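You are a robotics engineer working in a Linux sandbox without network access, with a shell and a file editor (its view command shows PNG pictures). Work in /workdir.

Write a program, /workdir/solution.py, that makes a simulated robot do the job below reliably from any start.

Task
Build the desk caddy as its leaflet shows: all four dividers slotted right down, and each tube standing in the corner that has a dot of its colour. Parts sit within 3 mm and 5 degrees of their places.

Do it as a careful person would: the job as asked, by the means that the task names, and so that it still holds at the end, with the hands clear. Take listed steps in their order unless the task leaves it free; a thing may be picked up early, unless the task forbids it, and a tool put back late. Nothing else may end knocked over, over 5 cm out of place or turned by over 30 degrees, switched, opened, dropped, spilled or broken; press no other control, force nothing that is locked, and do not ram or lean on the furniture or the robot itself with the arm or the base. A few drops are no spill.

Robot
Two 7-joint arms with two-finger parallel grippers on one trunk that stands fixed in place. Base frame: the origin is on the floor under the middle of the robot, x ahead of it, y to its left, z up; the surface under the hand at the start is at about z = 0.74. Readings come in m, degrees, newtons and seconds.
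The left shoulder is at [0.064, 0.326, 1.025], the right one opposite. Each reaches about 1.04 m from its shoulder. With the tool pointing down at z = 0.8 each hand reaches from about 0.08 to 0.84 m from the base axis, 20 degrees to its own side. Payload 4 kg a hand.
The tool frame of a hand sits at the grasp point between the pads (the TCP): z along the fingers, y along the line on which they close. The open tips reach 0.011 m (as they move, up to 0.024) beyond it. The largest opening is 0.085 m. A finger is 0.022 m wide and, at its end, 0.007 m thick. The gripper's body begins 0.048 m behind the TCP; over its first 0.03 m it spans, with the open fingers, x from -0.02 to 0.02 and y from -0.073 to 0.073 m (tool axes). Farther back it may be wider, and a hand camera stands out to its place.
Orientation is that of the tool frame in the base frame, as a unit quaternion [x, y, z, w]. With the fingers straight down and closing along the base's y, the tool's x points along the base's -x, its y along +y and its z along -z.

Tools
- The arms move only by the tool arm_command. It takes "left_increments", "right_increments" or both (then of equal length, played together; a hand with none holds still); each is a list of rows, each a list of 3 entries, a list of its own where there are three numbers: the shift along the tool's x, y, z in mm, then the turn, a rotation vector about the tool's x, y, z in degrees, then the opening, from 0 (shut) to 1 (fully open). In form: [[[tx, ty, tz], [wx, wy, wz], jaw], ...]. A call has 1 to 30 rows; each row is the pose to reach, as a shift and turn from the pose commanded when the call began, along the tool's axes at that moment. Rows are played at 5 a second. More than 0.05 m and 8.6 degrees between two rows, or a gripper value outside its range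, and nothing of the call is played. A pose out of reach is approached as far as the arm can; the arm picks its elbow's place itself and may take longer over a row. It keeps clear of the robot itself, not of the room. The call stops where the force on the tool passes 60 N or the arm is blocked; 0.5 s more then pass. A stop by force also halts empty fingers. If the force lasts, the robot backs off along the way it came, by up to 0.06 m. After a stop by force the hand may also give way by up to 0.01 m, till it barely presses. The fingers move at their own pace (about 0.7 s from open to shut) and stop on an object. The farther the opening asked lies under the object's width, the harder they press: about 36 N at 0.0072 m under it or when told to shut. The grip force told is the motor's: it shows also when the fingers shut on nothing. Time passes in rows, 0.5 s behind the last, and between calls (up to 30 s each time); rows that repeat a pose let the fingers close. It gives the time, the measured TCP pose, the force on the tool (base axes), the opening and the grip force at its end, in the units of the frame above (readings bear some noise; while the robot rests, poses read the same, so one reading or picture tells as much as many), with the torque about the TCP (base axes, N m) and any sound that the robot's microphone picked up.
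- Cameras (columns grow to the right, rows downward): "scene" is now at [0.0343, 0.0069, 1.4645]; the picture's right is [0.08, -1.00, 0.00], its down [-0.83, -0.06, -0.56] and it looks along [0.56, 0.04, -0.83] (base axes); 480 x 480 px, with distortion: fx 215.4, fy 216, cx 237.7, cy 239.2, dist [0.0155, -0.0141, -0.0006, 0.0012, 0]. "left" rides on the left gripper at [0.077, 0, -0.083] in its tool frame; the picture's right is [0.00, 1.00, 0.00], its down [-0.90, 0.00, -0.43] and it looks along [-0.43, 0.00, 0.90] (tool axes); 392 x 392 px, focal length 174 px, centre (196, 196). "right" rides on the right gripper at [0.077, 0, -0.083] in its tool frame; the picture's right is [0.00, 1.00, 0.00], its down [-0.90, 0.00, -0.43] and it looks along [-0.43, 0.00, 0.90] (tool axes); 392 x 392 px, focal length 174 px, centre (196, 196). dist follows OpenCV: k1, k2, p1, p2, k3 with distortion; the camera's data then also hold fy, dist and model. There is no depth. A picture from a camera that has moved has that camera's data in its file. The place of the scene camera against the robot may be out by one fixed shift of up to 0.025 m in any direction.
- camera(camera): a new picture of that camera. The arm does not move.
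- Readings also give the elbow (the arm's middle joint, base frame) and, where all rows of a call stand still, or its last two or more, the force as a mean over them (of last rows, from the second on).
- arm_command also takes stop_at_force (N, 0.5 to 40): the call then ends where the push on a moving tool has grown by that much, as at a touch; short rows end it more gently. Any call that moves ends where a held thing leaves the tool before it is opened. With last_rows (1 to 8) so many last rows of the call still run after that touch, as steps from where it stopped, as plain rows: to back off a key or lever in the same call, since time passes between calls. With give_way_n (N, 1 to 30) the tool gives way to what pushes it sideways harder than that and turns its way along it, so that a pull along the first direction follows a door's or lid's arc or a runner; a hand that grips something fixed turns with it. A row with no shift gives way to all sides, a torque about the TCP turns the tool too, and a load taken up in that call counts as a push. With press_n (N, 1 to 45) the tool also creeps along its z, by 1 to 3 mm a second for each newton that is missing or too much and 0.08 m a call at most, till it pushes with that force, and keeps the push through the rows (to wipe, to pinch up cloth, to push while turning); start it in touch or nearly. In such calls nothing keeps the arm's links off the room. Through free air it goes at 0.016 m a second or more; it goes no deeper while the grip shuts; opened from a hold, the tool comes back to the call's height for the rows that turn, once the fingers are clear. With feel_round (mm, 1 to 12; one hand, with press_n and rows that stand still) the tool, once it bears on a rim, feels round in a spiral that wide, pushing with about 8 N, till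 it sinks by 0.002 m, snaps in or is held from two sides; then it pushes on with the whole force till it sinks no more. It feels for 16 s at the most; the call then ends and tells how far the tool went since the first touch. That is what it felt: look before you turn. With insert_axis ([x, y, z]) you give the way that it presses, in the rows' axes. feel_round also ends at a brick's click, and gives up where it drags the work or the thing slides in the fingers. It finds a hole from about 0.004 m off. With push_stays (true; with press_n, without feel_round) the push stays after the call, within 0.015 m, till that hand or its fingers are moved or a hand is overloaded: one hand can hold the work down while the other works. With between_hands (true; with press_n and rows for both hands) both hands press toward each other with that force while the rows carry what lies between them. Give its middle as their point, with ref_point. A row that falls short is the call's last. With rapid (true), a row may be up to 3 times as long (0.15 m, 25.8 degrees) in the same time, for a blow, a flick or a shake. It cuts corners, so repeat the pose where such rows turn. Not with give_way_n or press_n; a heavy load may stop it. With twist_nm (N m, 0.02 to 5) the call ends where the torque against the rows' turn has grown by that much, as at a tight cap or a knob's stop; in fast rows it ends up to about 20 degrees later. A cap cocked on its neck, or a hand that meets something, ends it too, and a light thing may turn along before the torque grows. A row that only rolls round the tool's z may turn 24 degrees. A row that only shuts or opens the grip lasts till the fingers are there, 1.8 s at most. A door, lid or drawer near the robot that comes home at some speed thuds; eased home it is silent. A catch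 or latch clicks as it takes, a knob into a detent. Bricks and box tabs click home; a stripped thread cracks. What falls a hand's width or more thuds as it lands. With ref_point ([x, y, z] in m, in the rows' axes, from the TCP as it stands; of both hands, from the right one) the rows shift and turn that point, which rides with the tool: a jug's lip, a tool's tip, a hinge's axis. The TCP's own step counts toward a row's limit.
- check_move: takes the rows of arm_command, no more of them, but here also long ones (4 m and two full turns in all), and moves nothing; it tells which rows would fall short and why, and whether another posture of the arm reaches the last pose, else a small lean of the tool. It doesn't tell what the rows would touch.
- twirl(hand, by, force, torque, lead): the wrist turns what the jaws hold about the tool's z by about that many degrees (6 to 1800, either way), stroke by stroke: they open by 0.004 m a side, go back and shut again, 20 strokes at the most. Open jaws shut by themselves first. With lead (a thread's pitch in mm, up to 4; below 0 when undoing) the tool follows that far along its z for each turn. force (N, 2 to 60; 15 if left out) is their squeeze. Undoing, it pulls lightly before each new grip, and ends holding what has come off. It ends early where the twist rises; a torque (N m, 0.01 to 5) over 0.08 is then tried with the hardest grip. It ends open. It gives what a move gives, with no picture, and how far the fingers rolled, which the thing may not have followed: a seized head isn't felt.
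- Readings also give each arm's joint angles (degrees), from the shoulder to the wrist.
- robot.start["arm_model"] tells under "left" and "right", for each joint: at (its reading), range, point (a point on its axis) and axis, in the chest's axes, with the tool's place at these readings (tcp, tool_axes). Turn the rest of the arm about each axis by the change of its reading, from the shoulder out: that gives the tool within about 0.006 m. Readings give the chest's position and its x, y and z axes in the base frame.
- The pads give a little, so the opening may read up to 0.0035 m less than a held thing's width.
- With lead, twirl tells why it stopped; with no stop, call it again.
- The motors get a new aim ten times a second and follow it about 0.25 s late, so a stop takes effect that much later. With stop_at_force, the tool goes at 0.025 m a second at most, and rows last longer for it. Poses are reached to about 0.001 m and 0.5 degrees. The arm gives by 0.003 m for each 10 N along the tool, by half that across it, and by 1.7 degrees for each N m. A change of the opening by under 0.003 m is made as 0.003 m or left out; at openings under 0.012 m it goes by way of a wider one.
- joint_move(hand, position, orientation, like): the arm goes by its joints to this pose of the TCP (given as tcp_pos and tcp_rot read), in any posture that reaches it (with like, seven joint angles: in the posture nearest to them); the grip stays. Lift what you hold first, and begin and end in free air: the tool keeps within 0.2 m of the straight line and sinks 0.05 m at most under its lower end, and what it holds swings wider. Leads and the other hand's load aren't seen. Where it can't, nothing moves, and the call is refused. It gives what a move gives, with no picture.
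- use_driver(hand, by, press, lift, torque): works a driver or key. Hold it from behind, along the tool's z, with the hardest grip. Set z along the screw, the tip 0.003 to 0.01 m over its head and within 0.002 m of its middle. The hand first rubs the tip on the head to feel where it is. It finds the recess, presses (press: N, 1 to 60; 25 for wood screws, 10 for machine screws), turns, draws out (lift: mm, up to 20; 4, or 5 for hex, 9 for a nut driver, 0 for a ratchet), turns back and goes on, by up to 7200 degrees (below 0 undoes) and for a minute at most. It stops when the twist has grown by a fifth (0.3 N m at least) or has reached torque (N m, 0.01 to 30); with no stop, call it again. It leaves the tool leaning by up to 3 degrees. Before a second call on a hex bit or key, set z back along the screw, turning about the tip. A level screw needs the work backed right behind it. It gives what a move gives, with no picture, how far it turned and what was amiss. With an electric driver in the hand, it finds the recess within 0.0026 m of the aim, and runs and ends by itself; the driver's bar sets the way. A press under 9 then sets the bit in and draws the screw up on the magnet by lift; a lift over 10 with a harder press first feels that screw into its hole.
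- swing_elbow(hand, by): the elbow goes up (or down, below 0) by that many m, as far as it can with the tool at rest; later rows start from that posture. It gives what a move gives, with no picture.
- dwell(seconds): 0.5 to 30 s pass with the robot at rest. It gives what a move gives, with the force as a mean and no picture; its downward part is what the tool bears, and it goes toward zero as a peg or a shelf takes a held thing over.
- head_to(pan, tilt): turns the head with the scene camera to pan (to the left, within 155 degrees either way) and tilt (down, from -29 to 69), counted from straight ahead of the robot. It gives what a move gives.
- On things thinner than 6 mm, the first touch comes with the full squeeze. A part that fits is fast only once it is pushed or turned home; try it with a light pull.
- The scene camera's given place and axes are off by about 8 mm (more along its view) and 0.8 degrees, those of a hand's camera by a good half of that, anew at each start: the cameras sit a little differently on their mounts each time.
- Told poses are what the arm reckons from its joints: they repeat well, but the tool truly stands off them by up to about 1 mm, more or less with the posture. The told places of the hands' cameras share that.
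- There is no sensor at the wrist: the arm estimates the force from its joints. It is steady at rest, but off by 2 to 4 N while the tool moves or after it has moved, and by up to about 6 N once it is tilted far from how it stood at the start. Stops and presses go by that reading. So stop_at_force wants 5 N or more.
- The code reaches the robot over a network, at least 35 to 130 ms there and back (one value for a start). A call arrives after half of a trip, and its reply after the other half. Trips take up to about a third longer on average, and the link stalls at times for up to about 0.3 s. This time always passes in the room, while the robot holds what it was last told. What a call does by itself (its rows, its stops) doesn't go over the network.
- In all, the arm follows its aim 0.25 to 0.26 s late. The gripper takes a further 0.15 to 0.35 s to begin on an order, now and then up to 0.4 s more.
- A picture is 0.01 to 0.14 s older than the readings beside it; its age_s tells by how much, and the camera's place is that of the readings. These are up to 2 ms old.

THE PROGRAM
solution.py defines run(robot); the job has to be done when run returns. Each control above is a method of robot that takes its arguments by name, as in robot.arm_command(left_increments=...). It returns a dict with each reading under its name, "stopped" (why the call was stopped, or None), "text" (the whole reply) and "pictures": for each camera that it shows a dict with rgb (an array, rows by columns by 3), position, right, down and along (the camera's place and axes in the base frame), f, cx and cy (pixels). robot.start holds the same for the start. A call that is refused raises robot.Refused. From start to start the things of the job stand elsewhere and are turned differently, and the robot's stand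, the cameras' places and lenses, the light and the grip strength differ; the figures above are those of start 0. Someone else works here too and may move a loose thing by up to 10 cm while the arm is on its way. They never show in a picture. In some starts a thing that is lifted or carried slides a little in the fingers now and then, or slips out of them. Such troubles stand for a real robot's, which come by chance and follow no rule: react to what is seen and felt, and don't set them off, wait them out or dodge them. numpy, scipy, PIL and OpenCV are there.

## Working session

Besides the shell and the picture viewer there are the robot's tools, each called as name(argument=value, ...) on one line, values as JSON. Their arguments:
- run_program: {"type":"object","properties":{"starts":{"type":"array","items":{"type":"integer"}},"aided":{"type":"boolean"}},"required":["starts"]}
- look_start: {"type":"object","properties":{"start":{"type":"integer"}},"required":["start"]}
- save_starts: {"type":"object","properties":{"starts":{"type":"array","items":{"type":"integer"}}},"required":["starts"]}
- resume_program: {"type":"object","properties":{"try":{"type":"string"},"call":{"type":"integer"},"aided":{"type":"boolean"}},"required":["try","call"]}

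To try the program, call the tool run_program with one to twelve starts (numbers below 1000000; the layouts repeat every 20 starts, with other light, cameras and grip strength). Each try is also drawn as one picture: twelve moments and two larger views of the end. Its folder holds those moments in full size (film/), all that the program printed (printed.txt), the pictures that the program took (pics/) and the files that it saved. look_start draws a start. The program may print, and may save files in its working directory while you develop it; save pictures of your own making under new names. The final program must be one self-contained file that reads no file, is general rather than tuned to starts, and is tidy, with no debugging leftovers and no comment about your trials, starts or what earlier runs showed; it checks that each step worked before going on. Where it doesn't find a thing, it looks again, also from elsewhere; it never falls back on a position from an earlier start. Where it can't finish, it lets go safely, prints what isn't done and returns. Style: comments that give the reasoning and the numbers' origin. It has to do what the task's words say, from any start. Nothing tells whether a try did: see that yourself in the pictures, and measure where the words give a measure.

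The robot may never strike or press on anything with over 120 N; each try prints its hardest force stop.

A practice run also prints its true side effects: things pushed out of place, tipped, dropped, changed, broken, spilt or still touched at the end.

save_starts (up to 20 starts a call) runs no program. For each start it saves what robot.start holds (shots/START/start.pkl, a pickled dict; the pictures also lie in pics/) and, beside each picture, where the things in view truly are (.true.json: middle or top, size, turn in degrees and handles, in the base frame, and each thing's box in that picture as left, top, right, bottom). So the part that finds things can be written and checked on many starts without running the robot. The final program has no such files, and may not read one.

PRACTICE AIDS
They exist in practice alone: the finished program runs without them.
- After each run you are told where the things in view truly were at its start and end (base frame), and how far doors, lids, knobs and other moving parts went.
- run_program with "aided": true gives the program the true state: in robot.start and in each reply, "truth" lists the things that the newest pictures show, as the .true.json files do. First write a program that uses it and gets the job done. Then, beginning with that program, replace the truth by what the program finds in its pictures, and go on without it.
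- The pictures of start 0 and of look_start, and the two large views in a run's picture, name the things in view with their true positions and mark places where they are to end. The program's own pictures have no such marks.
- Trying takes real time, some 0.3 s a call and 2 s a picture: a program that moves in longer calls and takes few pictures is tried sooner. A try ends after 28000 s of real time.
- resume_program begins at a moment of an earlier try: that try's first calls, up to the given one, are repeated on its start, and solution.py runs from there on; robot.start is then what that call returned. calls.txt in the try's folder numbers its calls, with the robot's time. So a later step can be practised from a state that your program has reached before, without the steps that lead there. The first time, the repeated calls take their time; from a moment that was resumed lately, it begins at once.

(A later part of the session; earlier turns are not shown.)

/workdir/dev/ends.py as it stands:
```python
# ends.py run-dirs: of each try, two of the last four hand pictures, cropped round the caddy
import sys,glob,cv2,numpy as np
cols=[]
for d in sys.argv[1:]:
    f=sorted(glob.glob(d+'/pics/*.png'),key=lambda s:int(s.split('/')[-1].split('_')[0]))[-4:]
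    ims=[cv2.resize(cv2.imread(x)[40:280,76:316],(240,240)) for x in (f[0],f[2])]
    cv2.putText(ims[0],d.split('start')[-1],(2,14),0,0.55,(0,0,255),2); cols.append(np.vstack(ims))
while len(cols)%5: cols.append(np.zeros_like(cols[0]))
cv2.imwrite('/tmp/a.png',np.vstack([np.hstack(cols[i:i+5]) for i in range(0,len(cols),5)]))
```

View /tmp/a.png

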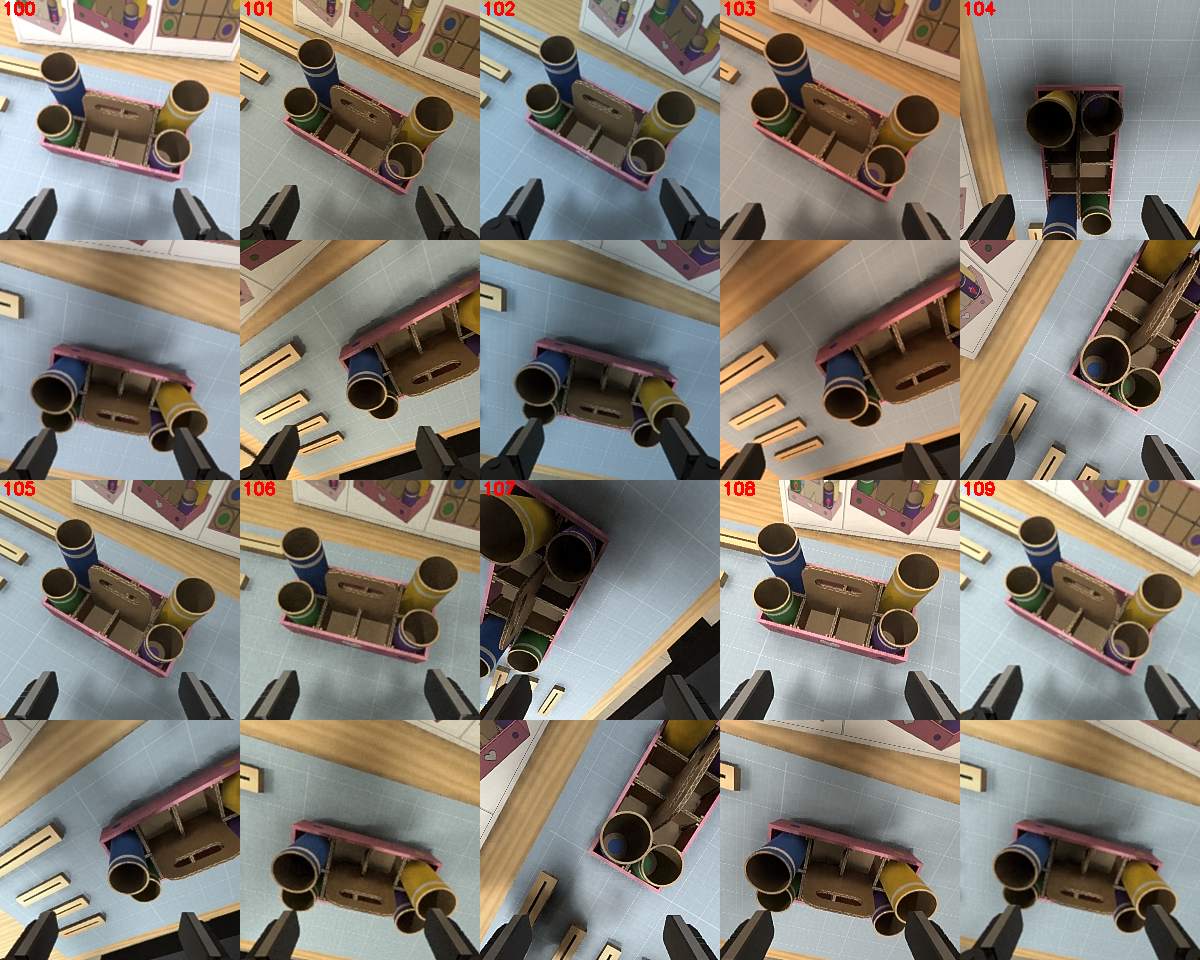

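run_program(starts=[110,111,112,113,114,115,116,117,118,119])

```text
start 110: the program ran to its end; ended at 700 s after 468 calls; force stops 0; side effects: none; picture: runs/029_start110/film.png
truly, at the start (base frame, m): short divider middle [0.662, 0.204, 0.769], turned -90.0 degrees; short divider middle [0.602, 0.204, 0.769], turned -90.0 degrees; short divider middle [0.542, 0.204, 0.769], turned -90.0 degrees; long handle divider middle [0.735, 0.204, 0.805], turned -90.0 degrees; blue paper tube middle [0.717, -0.213, 0.804], turned -170.0 degrees; yellow paper tube middle [0.719, -0.42, 0.804], turned 110.0 degrees; green paper tube middle [0.631, -0.323, 0.789], turned 143.0 degrees; purple paper tube middle [0.56, -0.233, 0.789], turned 83.0 degrees; desk caddy project board middle [0.612, -0.056, 0.752], turned -90.0 degrees; caddy shell middle [0.652, -0.056, 0.772], turned -90.0 degrees
truly, at the end (base frame, m): short divider middle [0.652, -0.056, 0.773], turned 0.0 degrees; short divider middle [0.652, -0.104, 0.773], turned 0.0 degrees; long handle divider middle [0.652, -0.056, 0.809], turned -90.0 degrees; blue paper tube middle [0.676, 0.017, 0.808], turned -158.0 degrees; yellow paper tube middle [0.677, -0.128, 0.808], turned -164.0 degrees; green paper tube middle [0.628, 0.017, 0.793], turned 121.0 degrees; purple paper tube middle [0.628, -0.128, 0.793], turned 93.0 degrees
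Setback: the green tube isn't where it was
The caddy is built.

start 111: the program ran to its end; ended at 806 s after 533 calls; force stops 0; side effects: none; picture: runs/029_start111/film.png
truly, at the start (base frame, m): short divider middle [0.662, 0.404, 0.769], turned -90.0 degrees; short divider middle [0.602, 0.404, 0.769], turned -90.0 degrees; short divider middle [0.542, 0.404, 0.769], turned -90.0 degrees; long handle divider middle [0.735, 0.404, 0.805], turned -90.0 degrees; blue paper tube middle [0.751, -0.063, 0.804], turned -16.0 degrees; yellow paper tube middle [0.739, -0.21, 0.804], turned 32.0 degrees; green paper tube middle [0.615, -0.195, 0.789], turned 30.0 degrees; purple paper tube middle [0.583, -0.038, 0.789], turned -122.0 degrees; caddy shell middle [0.652, 0.144, 0.772], turned -90.0 degrees; desk caddy project board middle [0.612, 0.144, 0.752], turned -90.0 degrees
truly, at the end (base frame, m): short divider middle [0.653, 0.192, 0.773], turned -179.0 degrees; short divider middle [0.654, 0.144, 0.773], turned -179.0 degrees; short divider middle [0.654, 0.095, 0.773], turned -179.0 degrees; long handle divider middle [0.654, 0.144, 0.809], turned 91.0 degrees; blue paper tube middle [0.677, 0.217, 0.808], turned -74.0 degrees; yellow paper tube middle [0.678, 0.072, 0.808], turned 89.0 degrees; green paper tube middle [0.629, 0.215, 0.793], turned 59.0 degrees; purple paper tube middle [0.63, 0.071, 0.793], turned -75.0 degrees
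Setback: the long divider slipped from the left hand
Setback: the yellow tube slipped from the right hand
The caddy is built.

start 112: the program ran to its end; ended at 656 s after 433 calls; force stops 0; side effects: none; picture: runs/029_start112/film.png
truly, at the start (base frame, m): short divider middle [0.612, 0.204, 0.769], turned -90.0 degrees; short divider middle [0.552, 0.204, 0.769], turned -90.0 degrees; short divider middle [0.492, 0.204, 0.769], turned -90.0 degrees; long handle divider middle [0.685, 0.204, 0.805], turned -90.0 degrees; blue paper tube middle [0.695, -0.204, 0.804], turned -180.0 degrees; yellow paper tube middle [0.715, -0.372, 0.804], turned -47.0 degrees; green paper tube middle [0.582, -0.404, 0.789], turned 77.0 degrees; purple paper tube middle [0.517, -0.281, 0.789], turned 58.0 degrees; desk caddy project board middle [0.562, -0.056, 0.752], turned -90.0 degrees; caddy shell middle [0.602, -0.056, 0.772], turned -90.0 degrees
truly, at the end (base frame, m): short divider middle [0.604, -0.056, 0.773], turned 0.0 degrees; short divider middle [0.604, -0.105, 0.773], turned 0.0 degrees; long handle divider middle [0.604, -0.056, 0.809], turned -90.0 degrees; blue paper tube middle [0.628, 0.016, 0.808], turned -147.0 degrees; yellow paper tube middle [0.628, -0.13, 0.808], turned -60.0 degrees; green paper tube middle [0.579, 0.016, 0.793], turned 71.0 degrees; purple paper tube middle [0.579, -0.129, 0.793], turned 72.0 degrees; cardboard base middle [0.781, 0.43, 0.745], turned 77.0 degrees
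The caddy is built.

start 113: the program ran to its end; ended at 637 s after 441 calls; force stops 0; side effects: none; picture: runs/029_start113/film.png
truly, at the start (base frame, m): short divider middle [0.562, 0.204, 0.769], turned -90.0 degrees; short divider middle [0.502, 0.204, 0.769], turned -90.0 degrees; short divider middle [0.442, 0.204, 0.769], turned -90.0 degrees; long handle divider middle [0.635, 0.204, 0.805], turned -90.0 degrees; blue paper tube middle [0.628, -0.279, 0.804], turned 119.0 degrees; yellow paper tube middle [0.611, -0.359, 0.804], turned 29.0 degrees; green paper tube middle [0.517, -0.411, 0.789], turned 86.0 degrees; purple paper tube middle [0.475, -0.197, 0.789], turned 154.0 degrees; desk caddy project board middle [0.512, -0.056, 0.752], turned -90.0 degrees; caddy shell middle [0.552, -0.056, 0.772], turned -90.0 degrees
truly, at the end (base frame, m): short divider middle [0.553, -0.055, 0.773], turned 0.0 degrees; short divider middle [0.553, -0.104, 0.773], turned 0.0 degrees; long handle divider middle [0.553, -0.055, 0.809], turned -90.0 degrees; blue paper tube middle [0.577, 0.016, 0.808], turned 153.0 degrees; yellow paper tube middle [0.577, -0.129, 0.808], turned 84.0 degrees; green paper tube middle [0.529, 0.017, 0.793], turned 80.0 degrees; purple paper tube middle [0.529, -0.128, 0.793], turned 148.0 degrees; cardboard base middle [0.647, 0.395, 0.745], turned 90.0 degrees
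The caddy is built.

start 114: the program ran to its end; ended at 705 s after 453 calls; force stops 0; side effects: none; picture: runs/029_start114/film.png
truly, at the start (base frame, m): short divider middle [0.512, 0.304, 0.769], turned -90.0 degrees; short divider middle [0.452, 0.304, 0.769], turned -90.0 degrees; short divider middle [0.392, 0.304, 0.769], turned -90.0 degrees; long handle divider middle [0.585, 0.304, 0.805], turned -90.0 degrees; blue paper tube middle [0.605, -0.118, 0.804], turned 146.0 degrees; yellow paper tube middle [0.58, -0.235, 0.804], turned -84.0 degrees; green paper tube middle [0.481, -0.286, 0.789], turned -55.0 degrees; purple paper tube middle [0.415, -0.189, 0.789], turned -6.0 degrees; caddy shell middle [0.502, 0.044, 0.772], turned -90.0 degrees; desk caddy project board middle [0.462, 0.044, 0.752], turned -90.0 degrees; desk caddy leaflet middle [0.76, 0.075, 0.873], turned -88.0 degrees
truly, at the end (base frame, m): short divider middle [0.503, 0.093, 0.773], turned 1.0 degrees; short divider middle [0.503, 0.044, 0.773], turned 1.0 degrees; short divider middle [0.503, -0.004, 0.773], turned -180.0 degrees; long handle divider middle [0.503, 0.044, 0.809], turned -90.0 degrees; blue paper tube middle [0.526, 0.118, 0.808], turned 171.0 degrees; yellow paper tube middle [0.527, -0.027, 0.808], turned -103.0 degrees; green paper tube middle [0.479, 0.117, 0.793], turned -77.0 degrees; purple paper tube middle [0.48, -0.028, 0.793], turned -15.0 degrees; cardboard base middle [0.721, 0.525, 0.745], turned 102.0 degrees
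Setback: the short divider 1 isn't where it was
The caddy is built.

start 115: the program ran to its end; ended at 656 s after 429 calls; force stops 0; side effects: none; picture: runs/029_start115/film.png
truly, at the start (base frame, m): short divider middle [0.562, 0.354, 0.769], turned -90.0 degrees; short divider middle [0.502, 0.354, 0.769], turned -90.0 degrees; short divider middle [0.442, 0.354, 0.769], turned -90.0 degrees; long handle divider middle [0.635, 0.354, 0.805], turned -90.0 degrees; blue paper tube middle [0.652, 0.016, 0.804], turned 60.0 degrees; yellow paper tube middle [0.764, -0.189, 0.761], turned 87.0 degrees; green paper tube middle [0.513, -0.174, 0.789], turned 113.0 degrees; purple paper tube middle [0.472, -0.077, 0.789], turned 16.0 degrees; caddy shell middle [0.552, 0.094, 0.772], turned -90.0 degrees; desk caddy project board middle [0.512, 0.094, 0.752], turned -90.0 degrees; cardboard base middle [0.609, 0.58, 0.745], turned 99.0 degrees
truly, at the end (base frame, m): short divider middle [0.552, 0.143, 0.773], turned -180.0 degrees; short divider middle [0.552, 0.094, 0.773], turned -180.0 degrees; short divider middle [0.552, 0.046, 0.773], turned -180.0 degrees; long handle divider middle [0.551, 0.094, 0.809], turned -90.0 degrees; blue paper tube middle [0.576, 0.166, 0.808], turned 8.0 degrees; yellow paper tube middle [0.576, 0.021, 0.808], turned 72.0 degrees; green paper tube middle [0.528, 0.166, 0.793], turned 82.0 degrees; purple paper tube middle [0.527, 0.022, 0.793], turned 0.0 degrees; cardboard base middle [0.609, 0.58, 0.745], turned 99.0 degrees
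The caddy is built.

start 116: the program ran to its end; ended at 678 s after 435 calls; force stops 0; side effects: none; picture: runs/029_start116/film.png
truly, at the start (base frame, m): short divider middle [0.512, 0.304, 0.769], turned -90.0 degrees; short divider middle [0.452, 0.304, 0.769], turned -90.0 degrees; short divider middle [0.392, 0.304, 0.769], turned -90.0 degrees; long handle divider middle [0.585, 0.304, 0.805], turned -90.0 degrees; blue paper tube middle [0.572, -0.146, 0.804], turned -90.0 degrees; yellow paper tube middle [0.61, -0.422, 0.761], turned -178.0 degrees; green paper tube middle [0.425, -0.314, 0.789], turned -166.0 degrees; purple paper tube middle [0.48, -0.105, 0.789], turned 178.0 degrees; caddy shell middle [0.502, 0.044, 0.772], turned -90.0 degrees; desk caddy project board middle [0.462, 0.044, 0.752], turned -90.0 degrees; desk caddy leaflet middle [0.753, 0.042, 0.873], turned -87.0 degrees; cardboard base middle [0.655, 0.501, 0.745], turned 90.0 degrees
truly, at the end (base frame, m): short divider middle [0.502, 0.093, 0.773], turned 0.0 degrees; short divider middle [0.501, 0.044, 0.773], turned 0.0 degrees; short divider middle [0.501, -0.004, 0.773], turned 0.0 degrees; long handle divider middle [0.501, 0.044, 0.809], turned -90.0 degrees; blue paper tube middle [0.527, 0.118, 0.808], turned -59.0 degrees; yellow paper tube middle [0.525, -0.028, 0.808], turned 88.0 degrees; green paper tube middle [0.478, 0.117, 0.793], turned 172.0 degrees; purple paper tube middle [0.477, -0.028, 0.793], turned 169.0 degrees; cardboard base middle [0.655, 0.501, 0.745], turned 90.0 degrees
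The caddy is built.

start 117: the program ran to its end; ended at 700 s after 457 calls; force stops 0; side effects: none; picture: runs/029_start117/film.png
truly, at the start (base frame, m): short divider middle [0.612, 0.304, 0.769], turned -90.0 degrees; short divider middle [0.552, 0.304, 0.769], turned -90.0 degrees; short divider middle [0.492, 0.304, 0.769], turned -90.0 degrees; long handle divider middle [0.685, 0.304, 0.805], turned -90.0 degrees; blue paper tube middle [0.673, -0.164, 0.804], turned 105.0 degrees; yellow paper tube middle [0.726, -0.248, 0.804], turned -133.0 degrees; green paper tube middle [0.555, -0.332, 0.789], turned -71.0 degrees; purple paper tube middle [0.515, -0.191, 0.789], turned -134.0 degrees; desk caddy project board middle [0.562, 0.044, 0.752], turned -90.0 degrees; caddy shell middle [0.602, 0.044, 0.772], turned -90.0 degrees; cardboard base middle [0.728, 0.543, 0.745], turned 78.0 degrees; desk caddy leaflet middle [0.89, 0.068, 0.873], turned -100.0 degrees
truly, at the end (base frame, m): short divider middle [0.603, 0.093, 0.773], turned 0.0 degrees; short divider middle [0.602, 0.044, 0.773], turned -1.0 degrees; short divider middle [0.602, -0.004, 0.773], turned -1.0 degrees; long handle divider middle [0.602, 0.044, 0.809], turned -91.0 degrees; blue paper tube middle [0.626, 0.117, 0.808], turned 138.0 degrees; yellow paper tube middle [0.625, -0.029, 0.808], turned -54.0 degrees; green paper tube middle [0.579, 0.118, 0.793], turned -92.0 degrees; purple paper tube middle [0.578, -0.028, 0.793], turned -131.0 degrees; cardboard base middle [0.728, 0.543, 0.745], turned 78.0 degrees
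Setback: the purple tube isn't where it was
The caddy is built.

start 118: the program ran to its end; ended at 663 s after 430 calls; force stops 0; side effects: none; picture: runs/029_start118/film.png
truly, at the start (base frame, m): short divider middle [0.562, 0.354, 0.769], turned -90.0 degrees; short divider middle [0.502, 0.354, 0.769], turned -90.0 degrees; short divider middle [0.442, 0.354, 0.769], turned -90.0 degrees; long handle divider middle [0.635, 0.354, 0.805], turned -90.0 degrees; blue paper tube middle [0.65, -0.034, 0.804], turned -60.0 degrees; yellow paper tube middle [0.611, -0.194, 0.804], turned 10.0 degrees; green paper tube middle [0.484, -0.236, 0.789], turned -22.0 degrees; purple paper tube middle [0.485, -0.055, 0.789], turned 167.0 degrees; desk caddy project board middle [0.512, 0.094, 0.752], turned -90.0 degrees; caddy shell middle [0.552, 0.094, 0.772], turned -90.0 degrees
truly, at the end (base frame, m): short divider middle [0.551, 0.144, 0.773], turned -180.0 degrees; short divider middle [0.552, 0.096, 0.773], turned -180.0 degrees; short divider middle [0.552, 0.047, 0.773], turned -180.0 degrees; long handle divider middle [0.551, 0.096, 0.809], turned -90.0 degrees; blue paper tube middle [0.576, 0.168, 0.808], turned -106.0 degrees; yellow paper tube middle [0.576, 0.023, 0.808], turned 78.0 degrees; green paper tube middle [0.528, 0.168, 0.793], turned -52.0 degrees; purple paper tube middle [0.528, 0.022, 0.793], turned 152.0 degrees; cardboard base middle [0.784, 0.586, 0.745], turned 70.0 degrees
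The caddy is built.

start 119: the program ran to its end; ended at 638 s after 431 calls; force stops 0; side effects: none; picture: runs/029_start119/film.png
truly, at the start (base frame, m): short divider middle [0.562, 0.354, 0.769], turned -90.0 degrees; short divider middle [0.502, 0.354, 0.769], turned -90.0 degrees; short divider middle [0.442, 0.354, 0.769], turned -90.0 degrees; long handle divider middle [0.635, 0.354, 0.805], turned -90.0 degrees; blue paper tube middle [0.618, -0.066, 0.804], turned -119.0 degrees; yellow paper tube middle [0.678, -0.177, 0.804], turned 28.0 degrees; green paper tube middle [0.469, -0.22, 0.789], turned 25.0 degrees; purple paper tube middle [0.53, -0.045, 0.789], turned -177.0 degrees; caddy shell middle [0.552, 0.094, 0.772], turned -90.0 degrees; desk caddy project board middle [0.512, 0.094, 0.752], turned -90.0 degrees; cardboard base middle [0.614, 0.58, 0.745], turned 92.0 degrees
truly, at the end (base frame, m): short divider middle [0.552, 0.142, 0.773], turned 180.0 degrees; short divider middle [0.552, 0.093, 0.773], turned 180.0 degrees; short divider middle [0.552, 0.045, 0.773], turned 180.0 degrees; long handle divider middle [0.552, 0.093, 0.809], turned -90.0 degrees; blue paper tube middle [0.575, 0.165, 0.808], turned -99.0 degrees; yellow paper tube middle [0.575, 0.02, 0.808], turned 6.0 degrees; green paper tube middle [0.527, 0.166, 0.793], turned -5.0 degrees; purple paper tube middle [0.528, 0.021, 0.793], turned 156.0 degrees; cardboard base middle [0.614, 0.58, 0.745], turned 92.0 degrees
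The caddy is built.
```

```bash
cd /workdir && python dev/ends.py runs/029_start* ; ls runs | tail -12; cmp solution.py dev/final_v1.py && echo same; wc -l solution.py
```

```text
028_start108
028_start109
029_start110
029_start111
029_start112
029_start113
029_start114
029_start115
029_start116
029_start117
029_start118
029_start119
same
2110 solution.py
```

View /tmp/a.png

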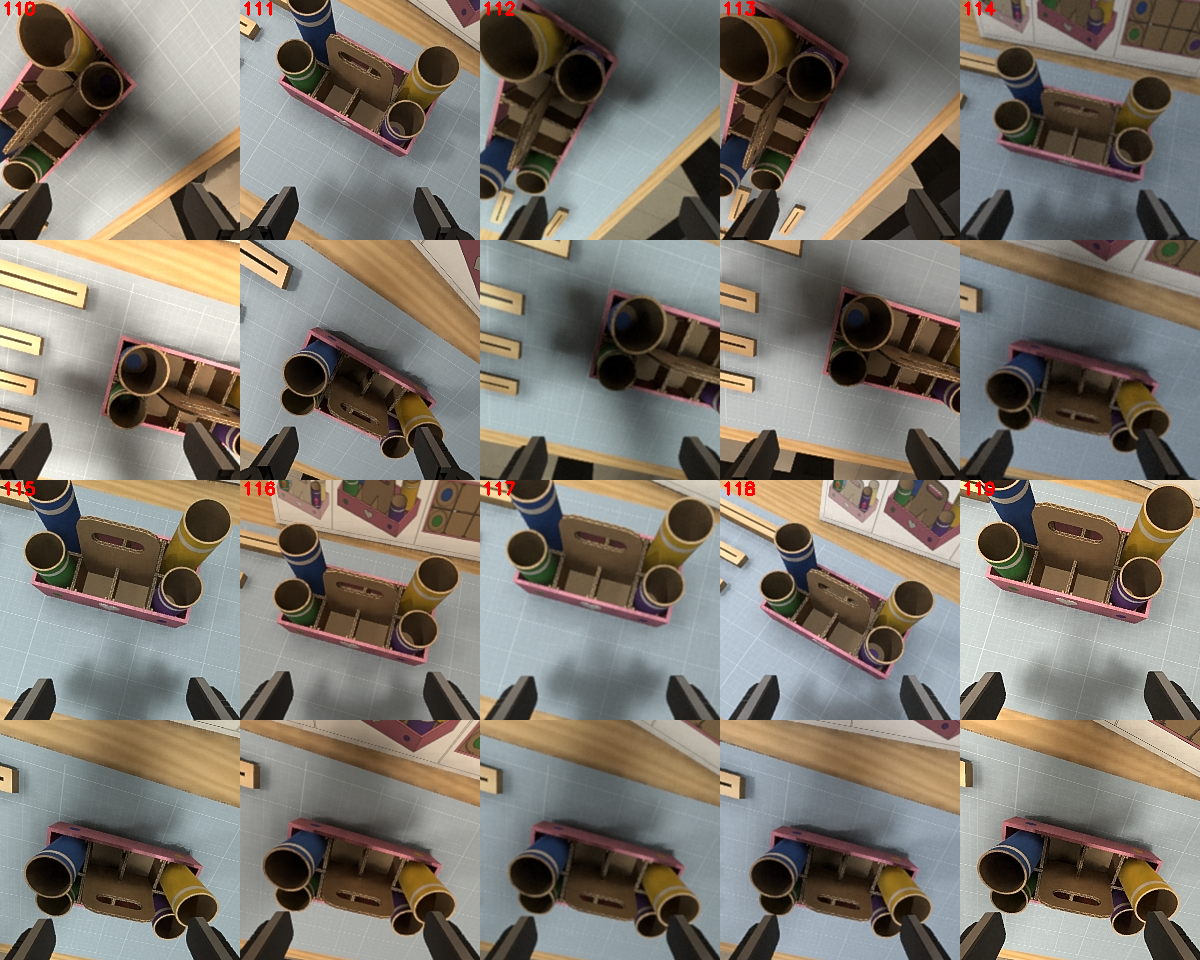

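```bash
cd /workdir && cat dev/ends.py; ls runs/029_start110; for s in 110 111 112 113 114 115 116 117 118 119; do echo "== $s"; tail -n 8 runs/029_start$s/printed.txt; done
```

```text
# ends.py run-dirs: of each try, two of the last four hand pictures, cropped round the caddy
import sys,glob,cv2,numpy as np
cols=[]
for d in sys.argv[1:]:
    f=sorted(glob.glob(d+'/pics/*.png'),key=lambda s:int(s.split('/')[-1].split('_')[0]))[-4:]
    ims=[cv2.resize(cv2.imread(x)[40:280,76:316],(240,240)) for x in (f[0],f[2])]
    cv2.putText(ims[0],d.split('start')[-1],(2,14),0,0.55,(0,0,255),2); cols.append(np.vstack(ims))
while len(cols)%5: cols.append(np.zeros_like(cols[0]))
cv2.imwrite('/tmp/a.png',np.vstack([np.hstack(cols[i:i+5]) for i in range(0,len(cols),5)]))
calls.txt
film
film.png
pics
printed.txt
solution.py
== 110
Setback: the green tube isn't where it was
The caddy is built.
== 111
Setback: the long divider slipped from the left hand
Setback: the yellow tube slipped from the right hand
The caddy is built.
== 112
The caddy is built.
== 113
The caddy is built.
== 114
Setback: the short divider 1 isn't where it was
The caddy is built.
== 115
The caddy is built.
== 116
The caddy is built.
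== 117
Setback: the purple tube isn't where it was
The caddy is built.
== 118
The caddy is built.
== 119
The caddy is built.
```

```bash
cd /workdir && python - <<'E'
import glob,cv2,numpy as np
rows=[]
for s in (110,112,113):
    f=sorted(glob.glob(f'runs/029_start{s}/pics/*.png'),key=lambda s:int(s.split('/')[-1].split('_')[0]))[-4:]
    rows.append(np.hstack([cv2.resize(cv2.imread(x),(392,392)) for x in f]))
cv2.imwrite('/tmp/b.png',np.vstack(rows))
E
ls runs/029_start110/film
```

```text
00_0s.png
01_24s.png
02_63s.png
03_87s.png
04_110s.png
05_169s.png
06_214s.png
07_299s.png
08_371s.png
09_461s.png
10_634s.png
11_700s.png
```

View /tmp/b.png

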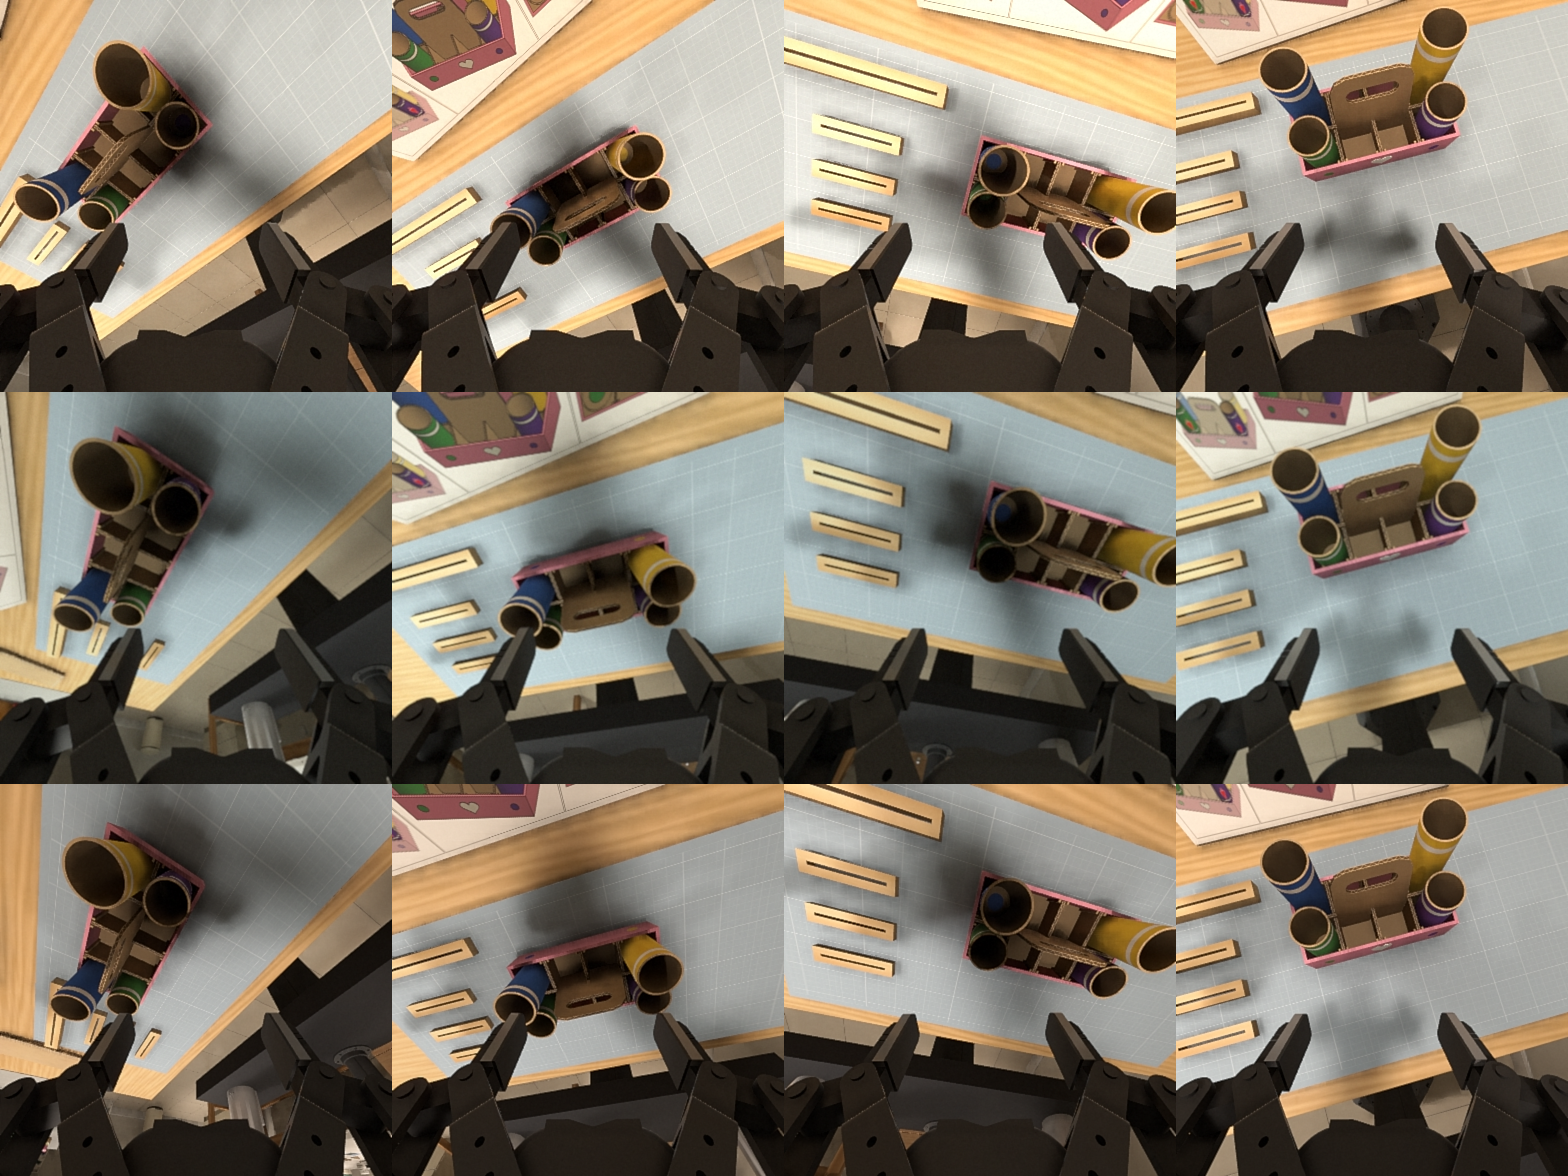

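View /workdir/runs/029_start112/film.png

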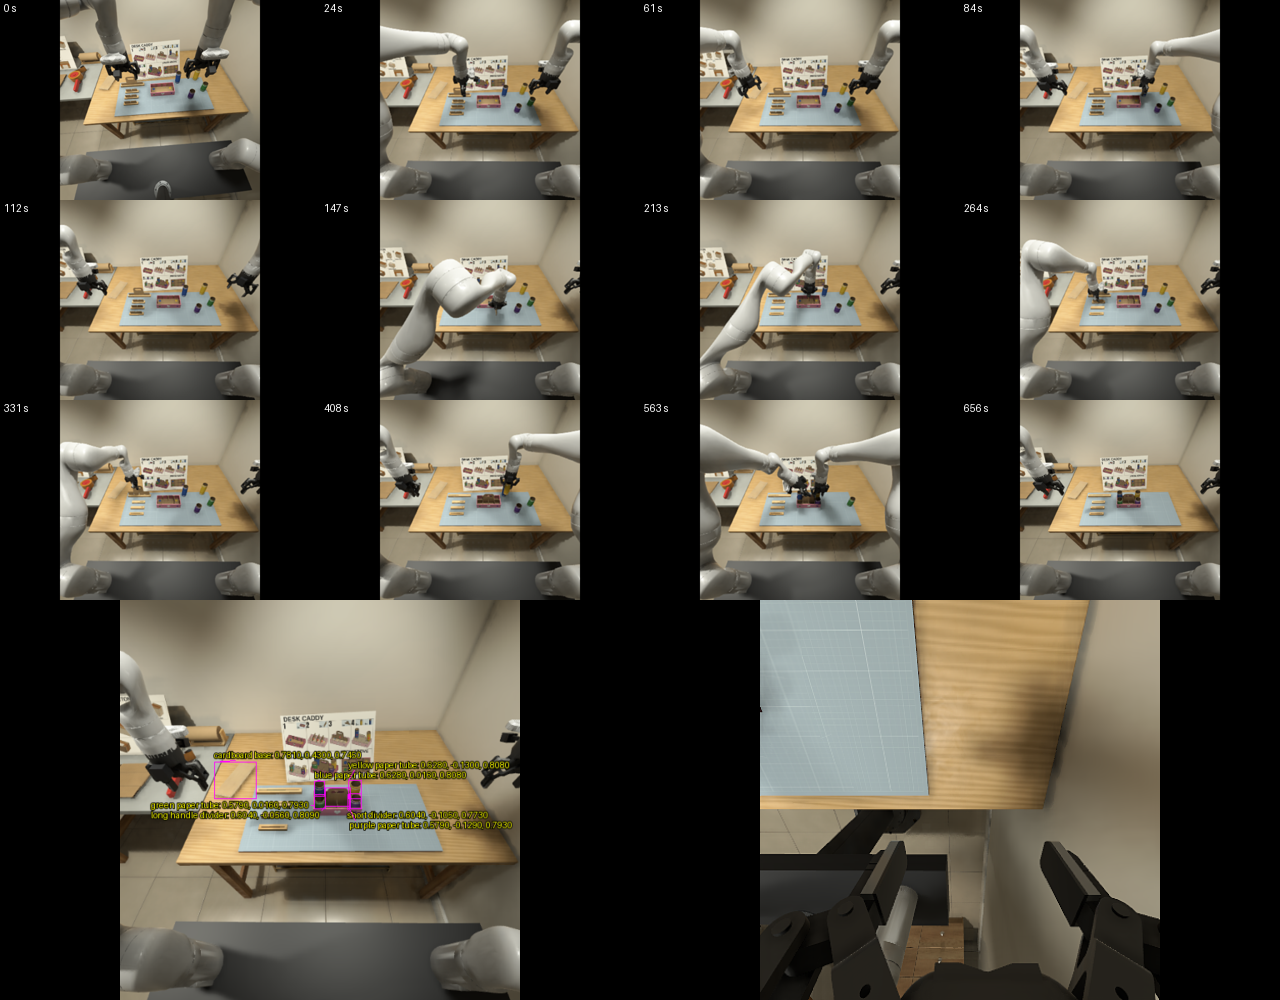

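```bash
cd /workdir && cmp solution.py runs/029_start119/solution.py && cmp solution.py runs/028_start100/solution.py && echo "identical to the tried file"; grep -nE "^(import|from) " solution.py; grep -nEi "open\(|imread|imwrite|pickle|truth|np\.load|np\.save" solution.py; python -m py_compile solution.py && echo ok; grep -h Setback runs/028_start*/printed.txt runs/029_start*/printed.txt | sort | uniq -c
```

```text
identical to the tried file
9:import collections
10:import contextlib
11:import functools
12:import itertools
14:import cv2
15:import numpy as np
16:from scipy.spatial import cKDTree
17:from scipy.spatial.transform import Rotation
1371:    def in_the_open(self):
1379:        for part in self.in_the_open():
2069:        self.inspect(self.bench.in_the_open(), self.bench.look_round(self.bench.shell.place + 0.06 * Z))
ok
      2 Setback: no hand could take the short divider 1 as it lay
      2 Setback: the green tube isn't where it was
      1 Setback: the left hand didn't get hold of the short divider 1
      1 Setback: the left hand finds no clear way
      1 Setback: the long divider can't be seen well enough like this
      1 Setback: the long divider slipped from the left hand
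      2 Setback: the purple tube isn't where it was
      1 Setback: the purple tube slipped from the right hand
      1 Setback: the short divider 1 isn't where it was
      1 Setback: the short divider 1 slipped from the left hand
      1 Setback: the short divider 2 slipped from the left hand
      1 Setback: the short divider 3 slipped from the left hand
      1 Setback: the yellow tube slipped from the right hand
```

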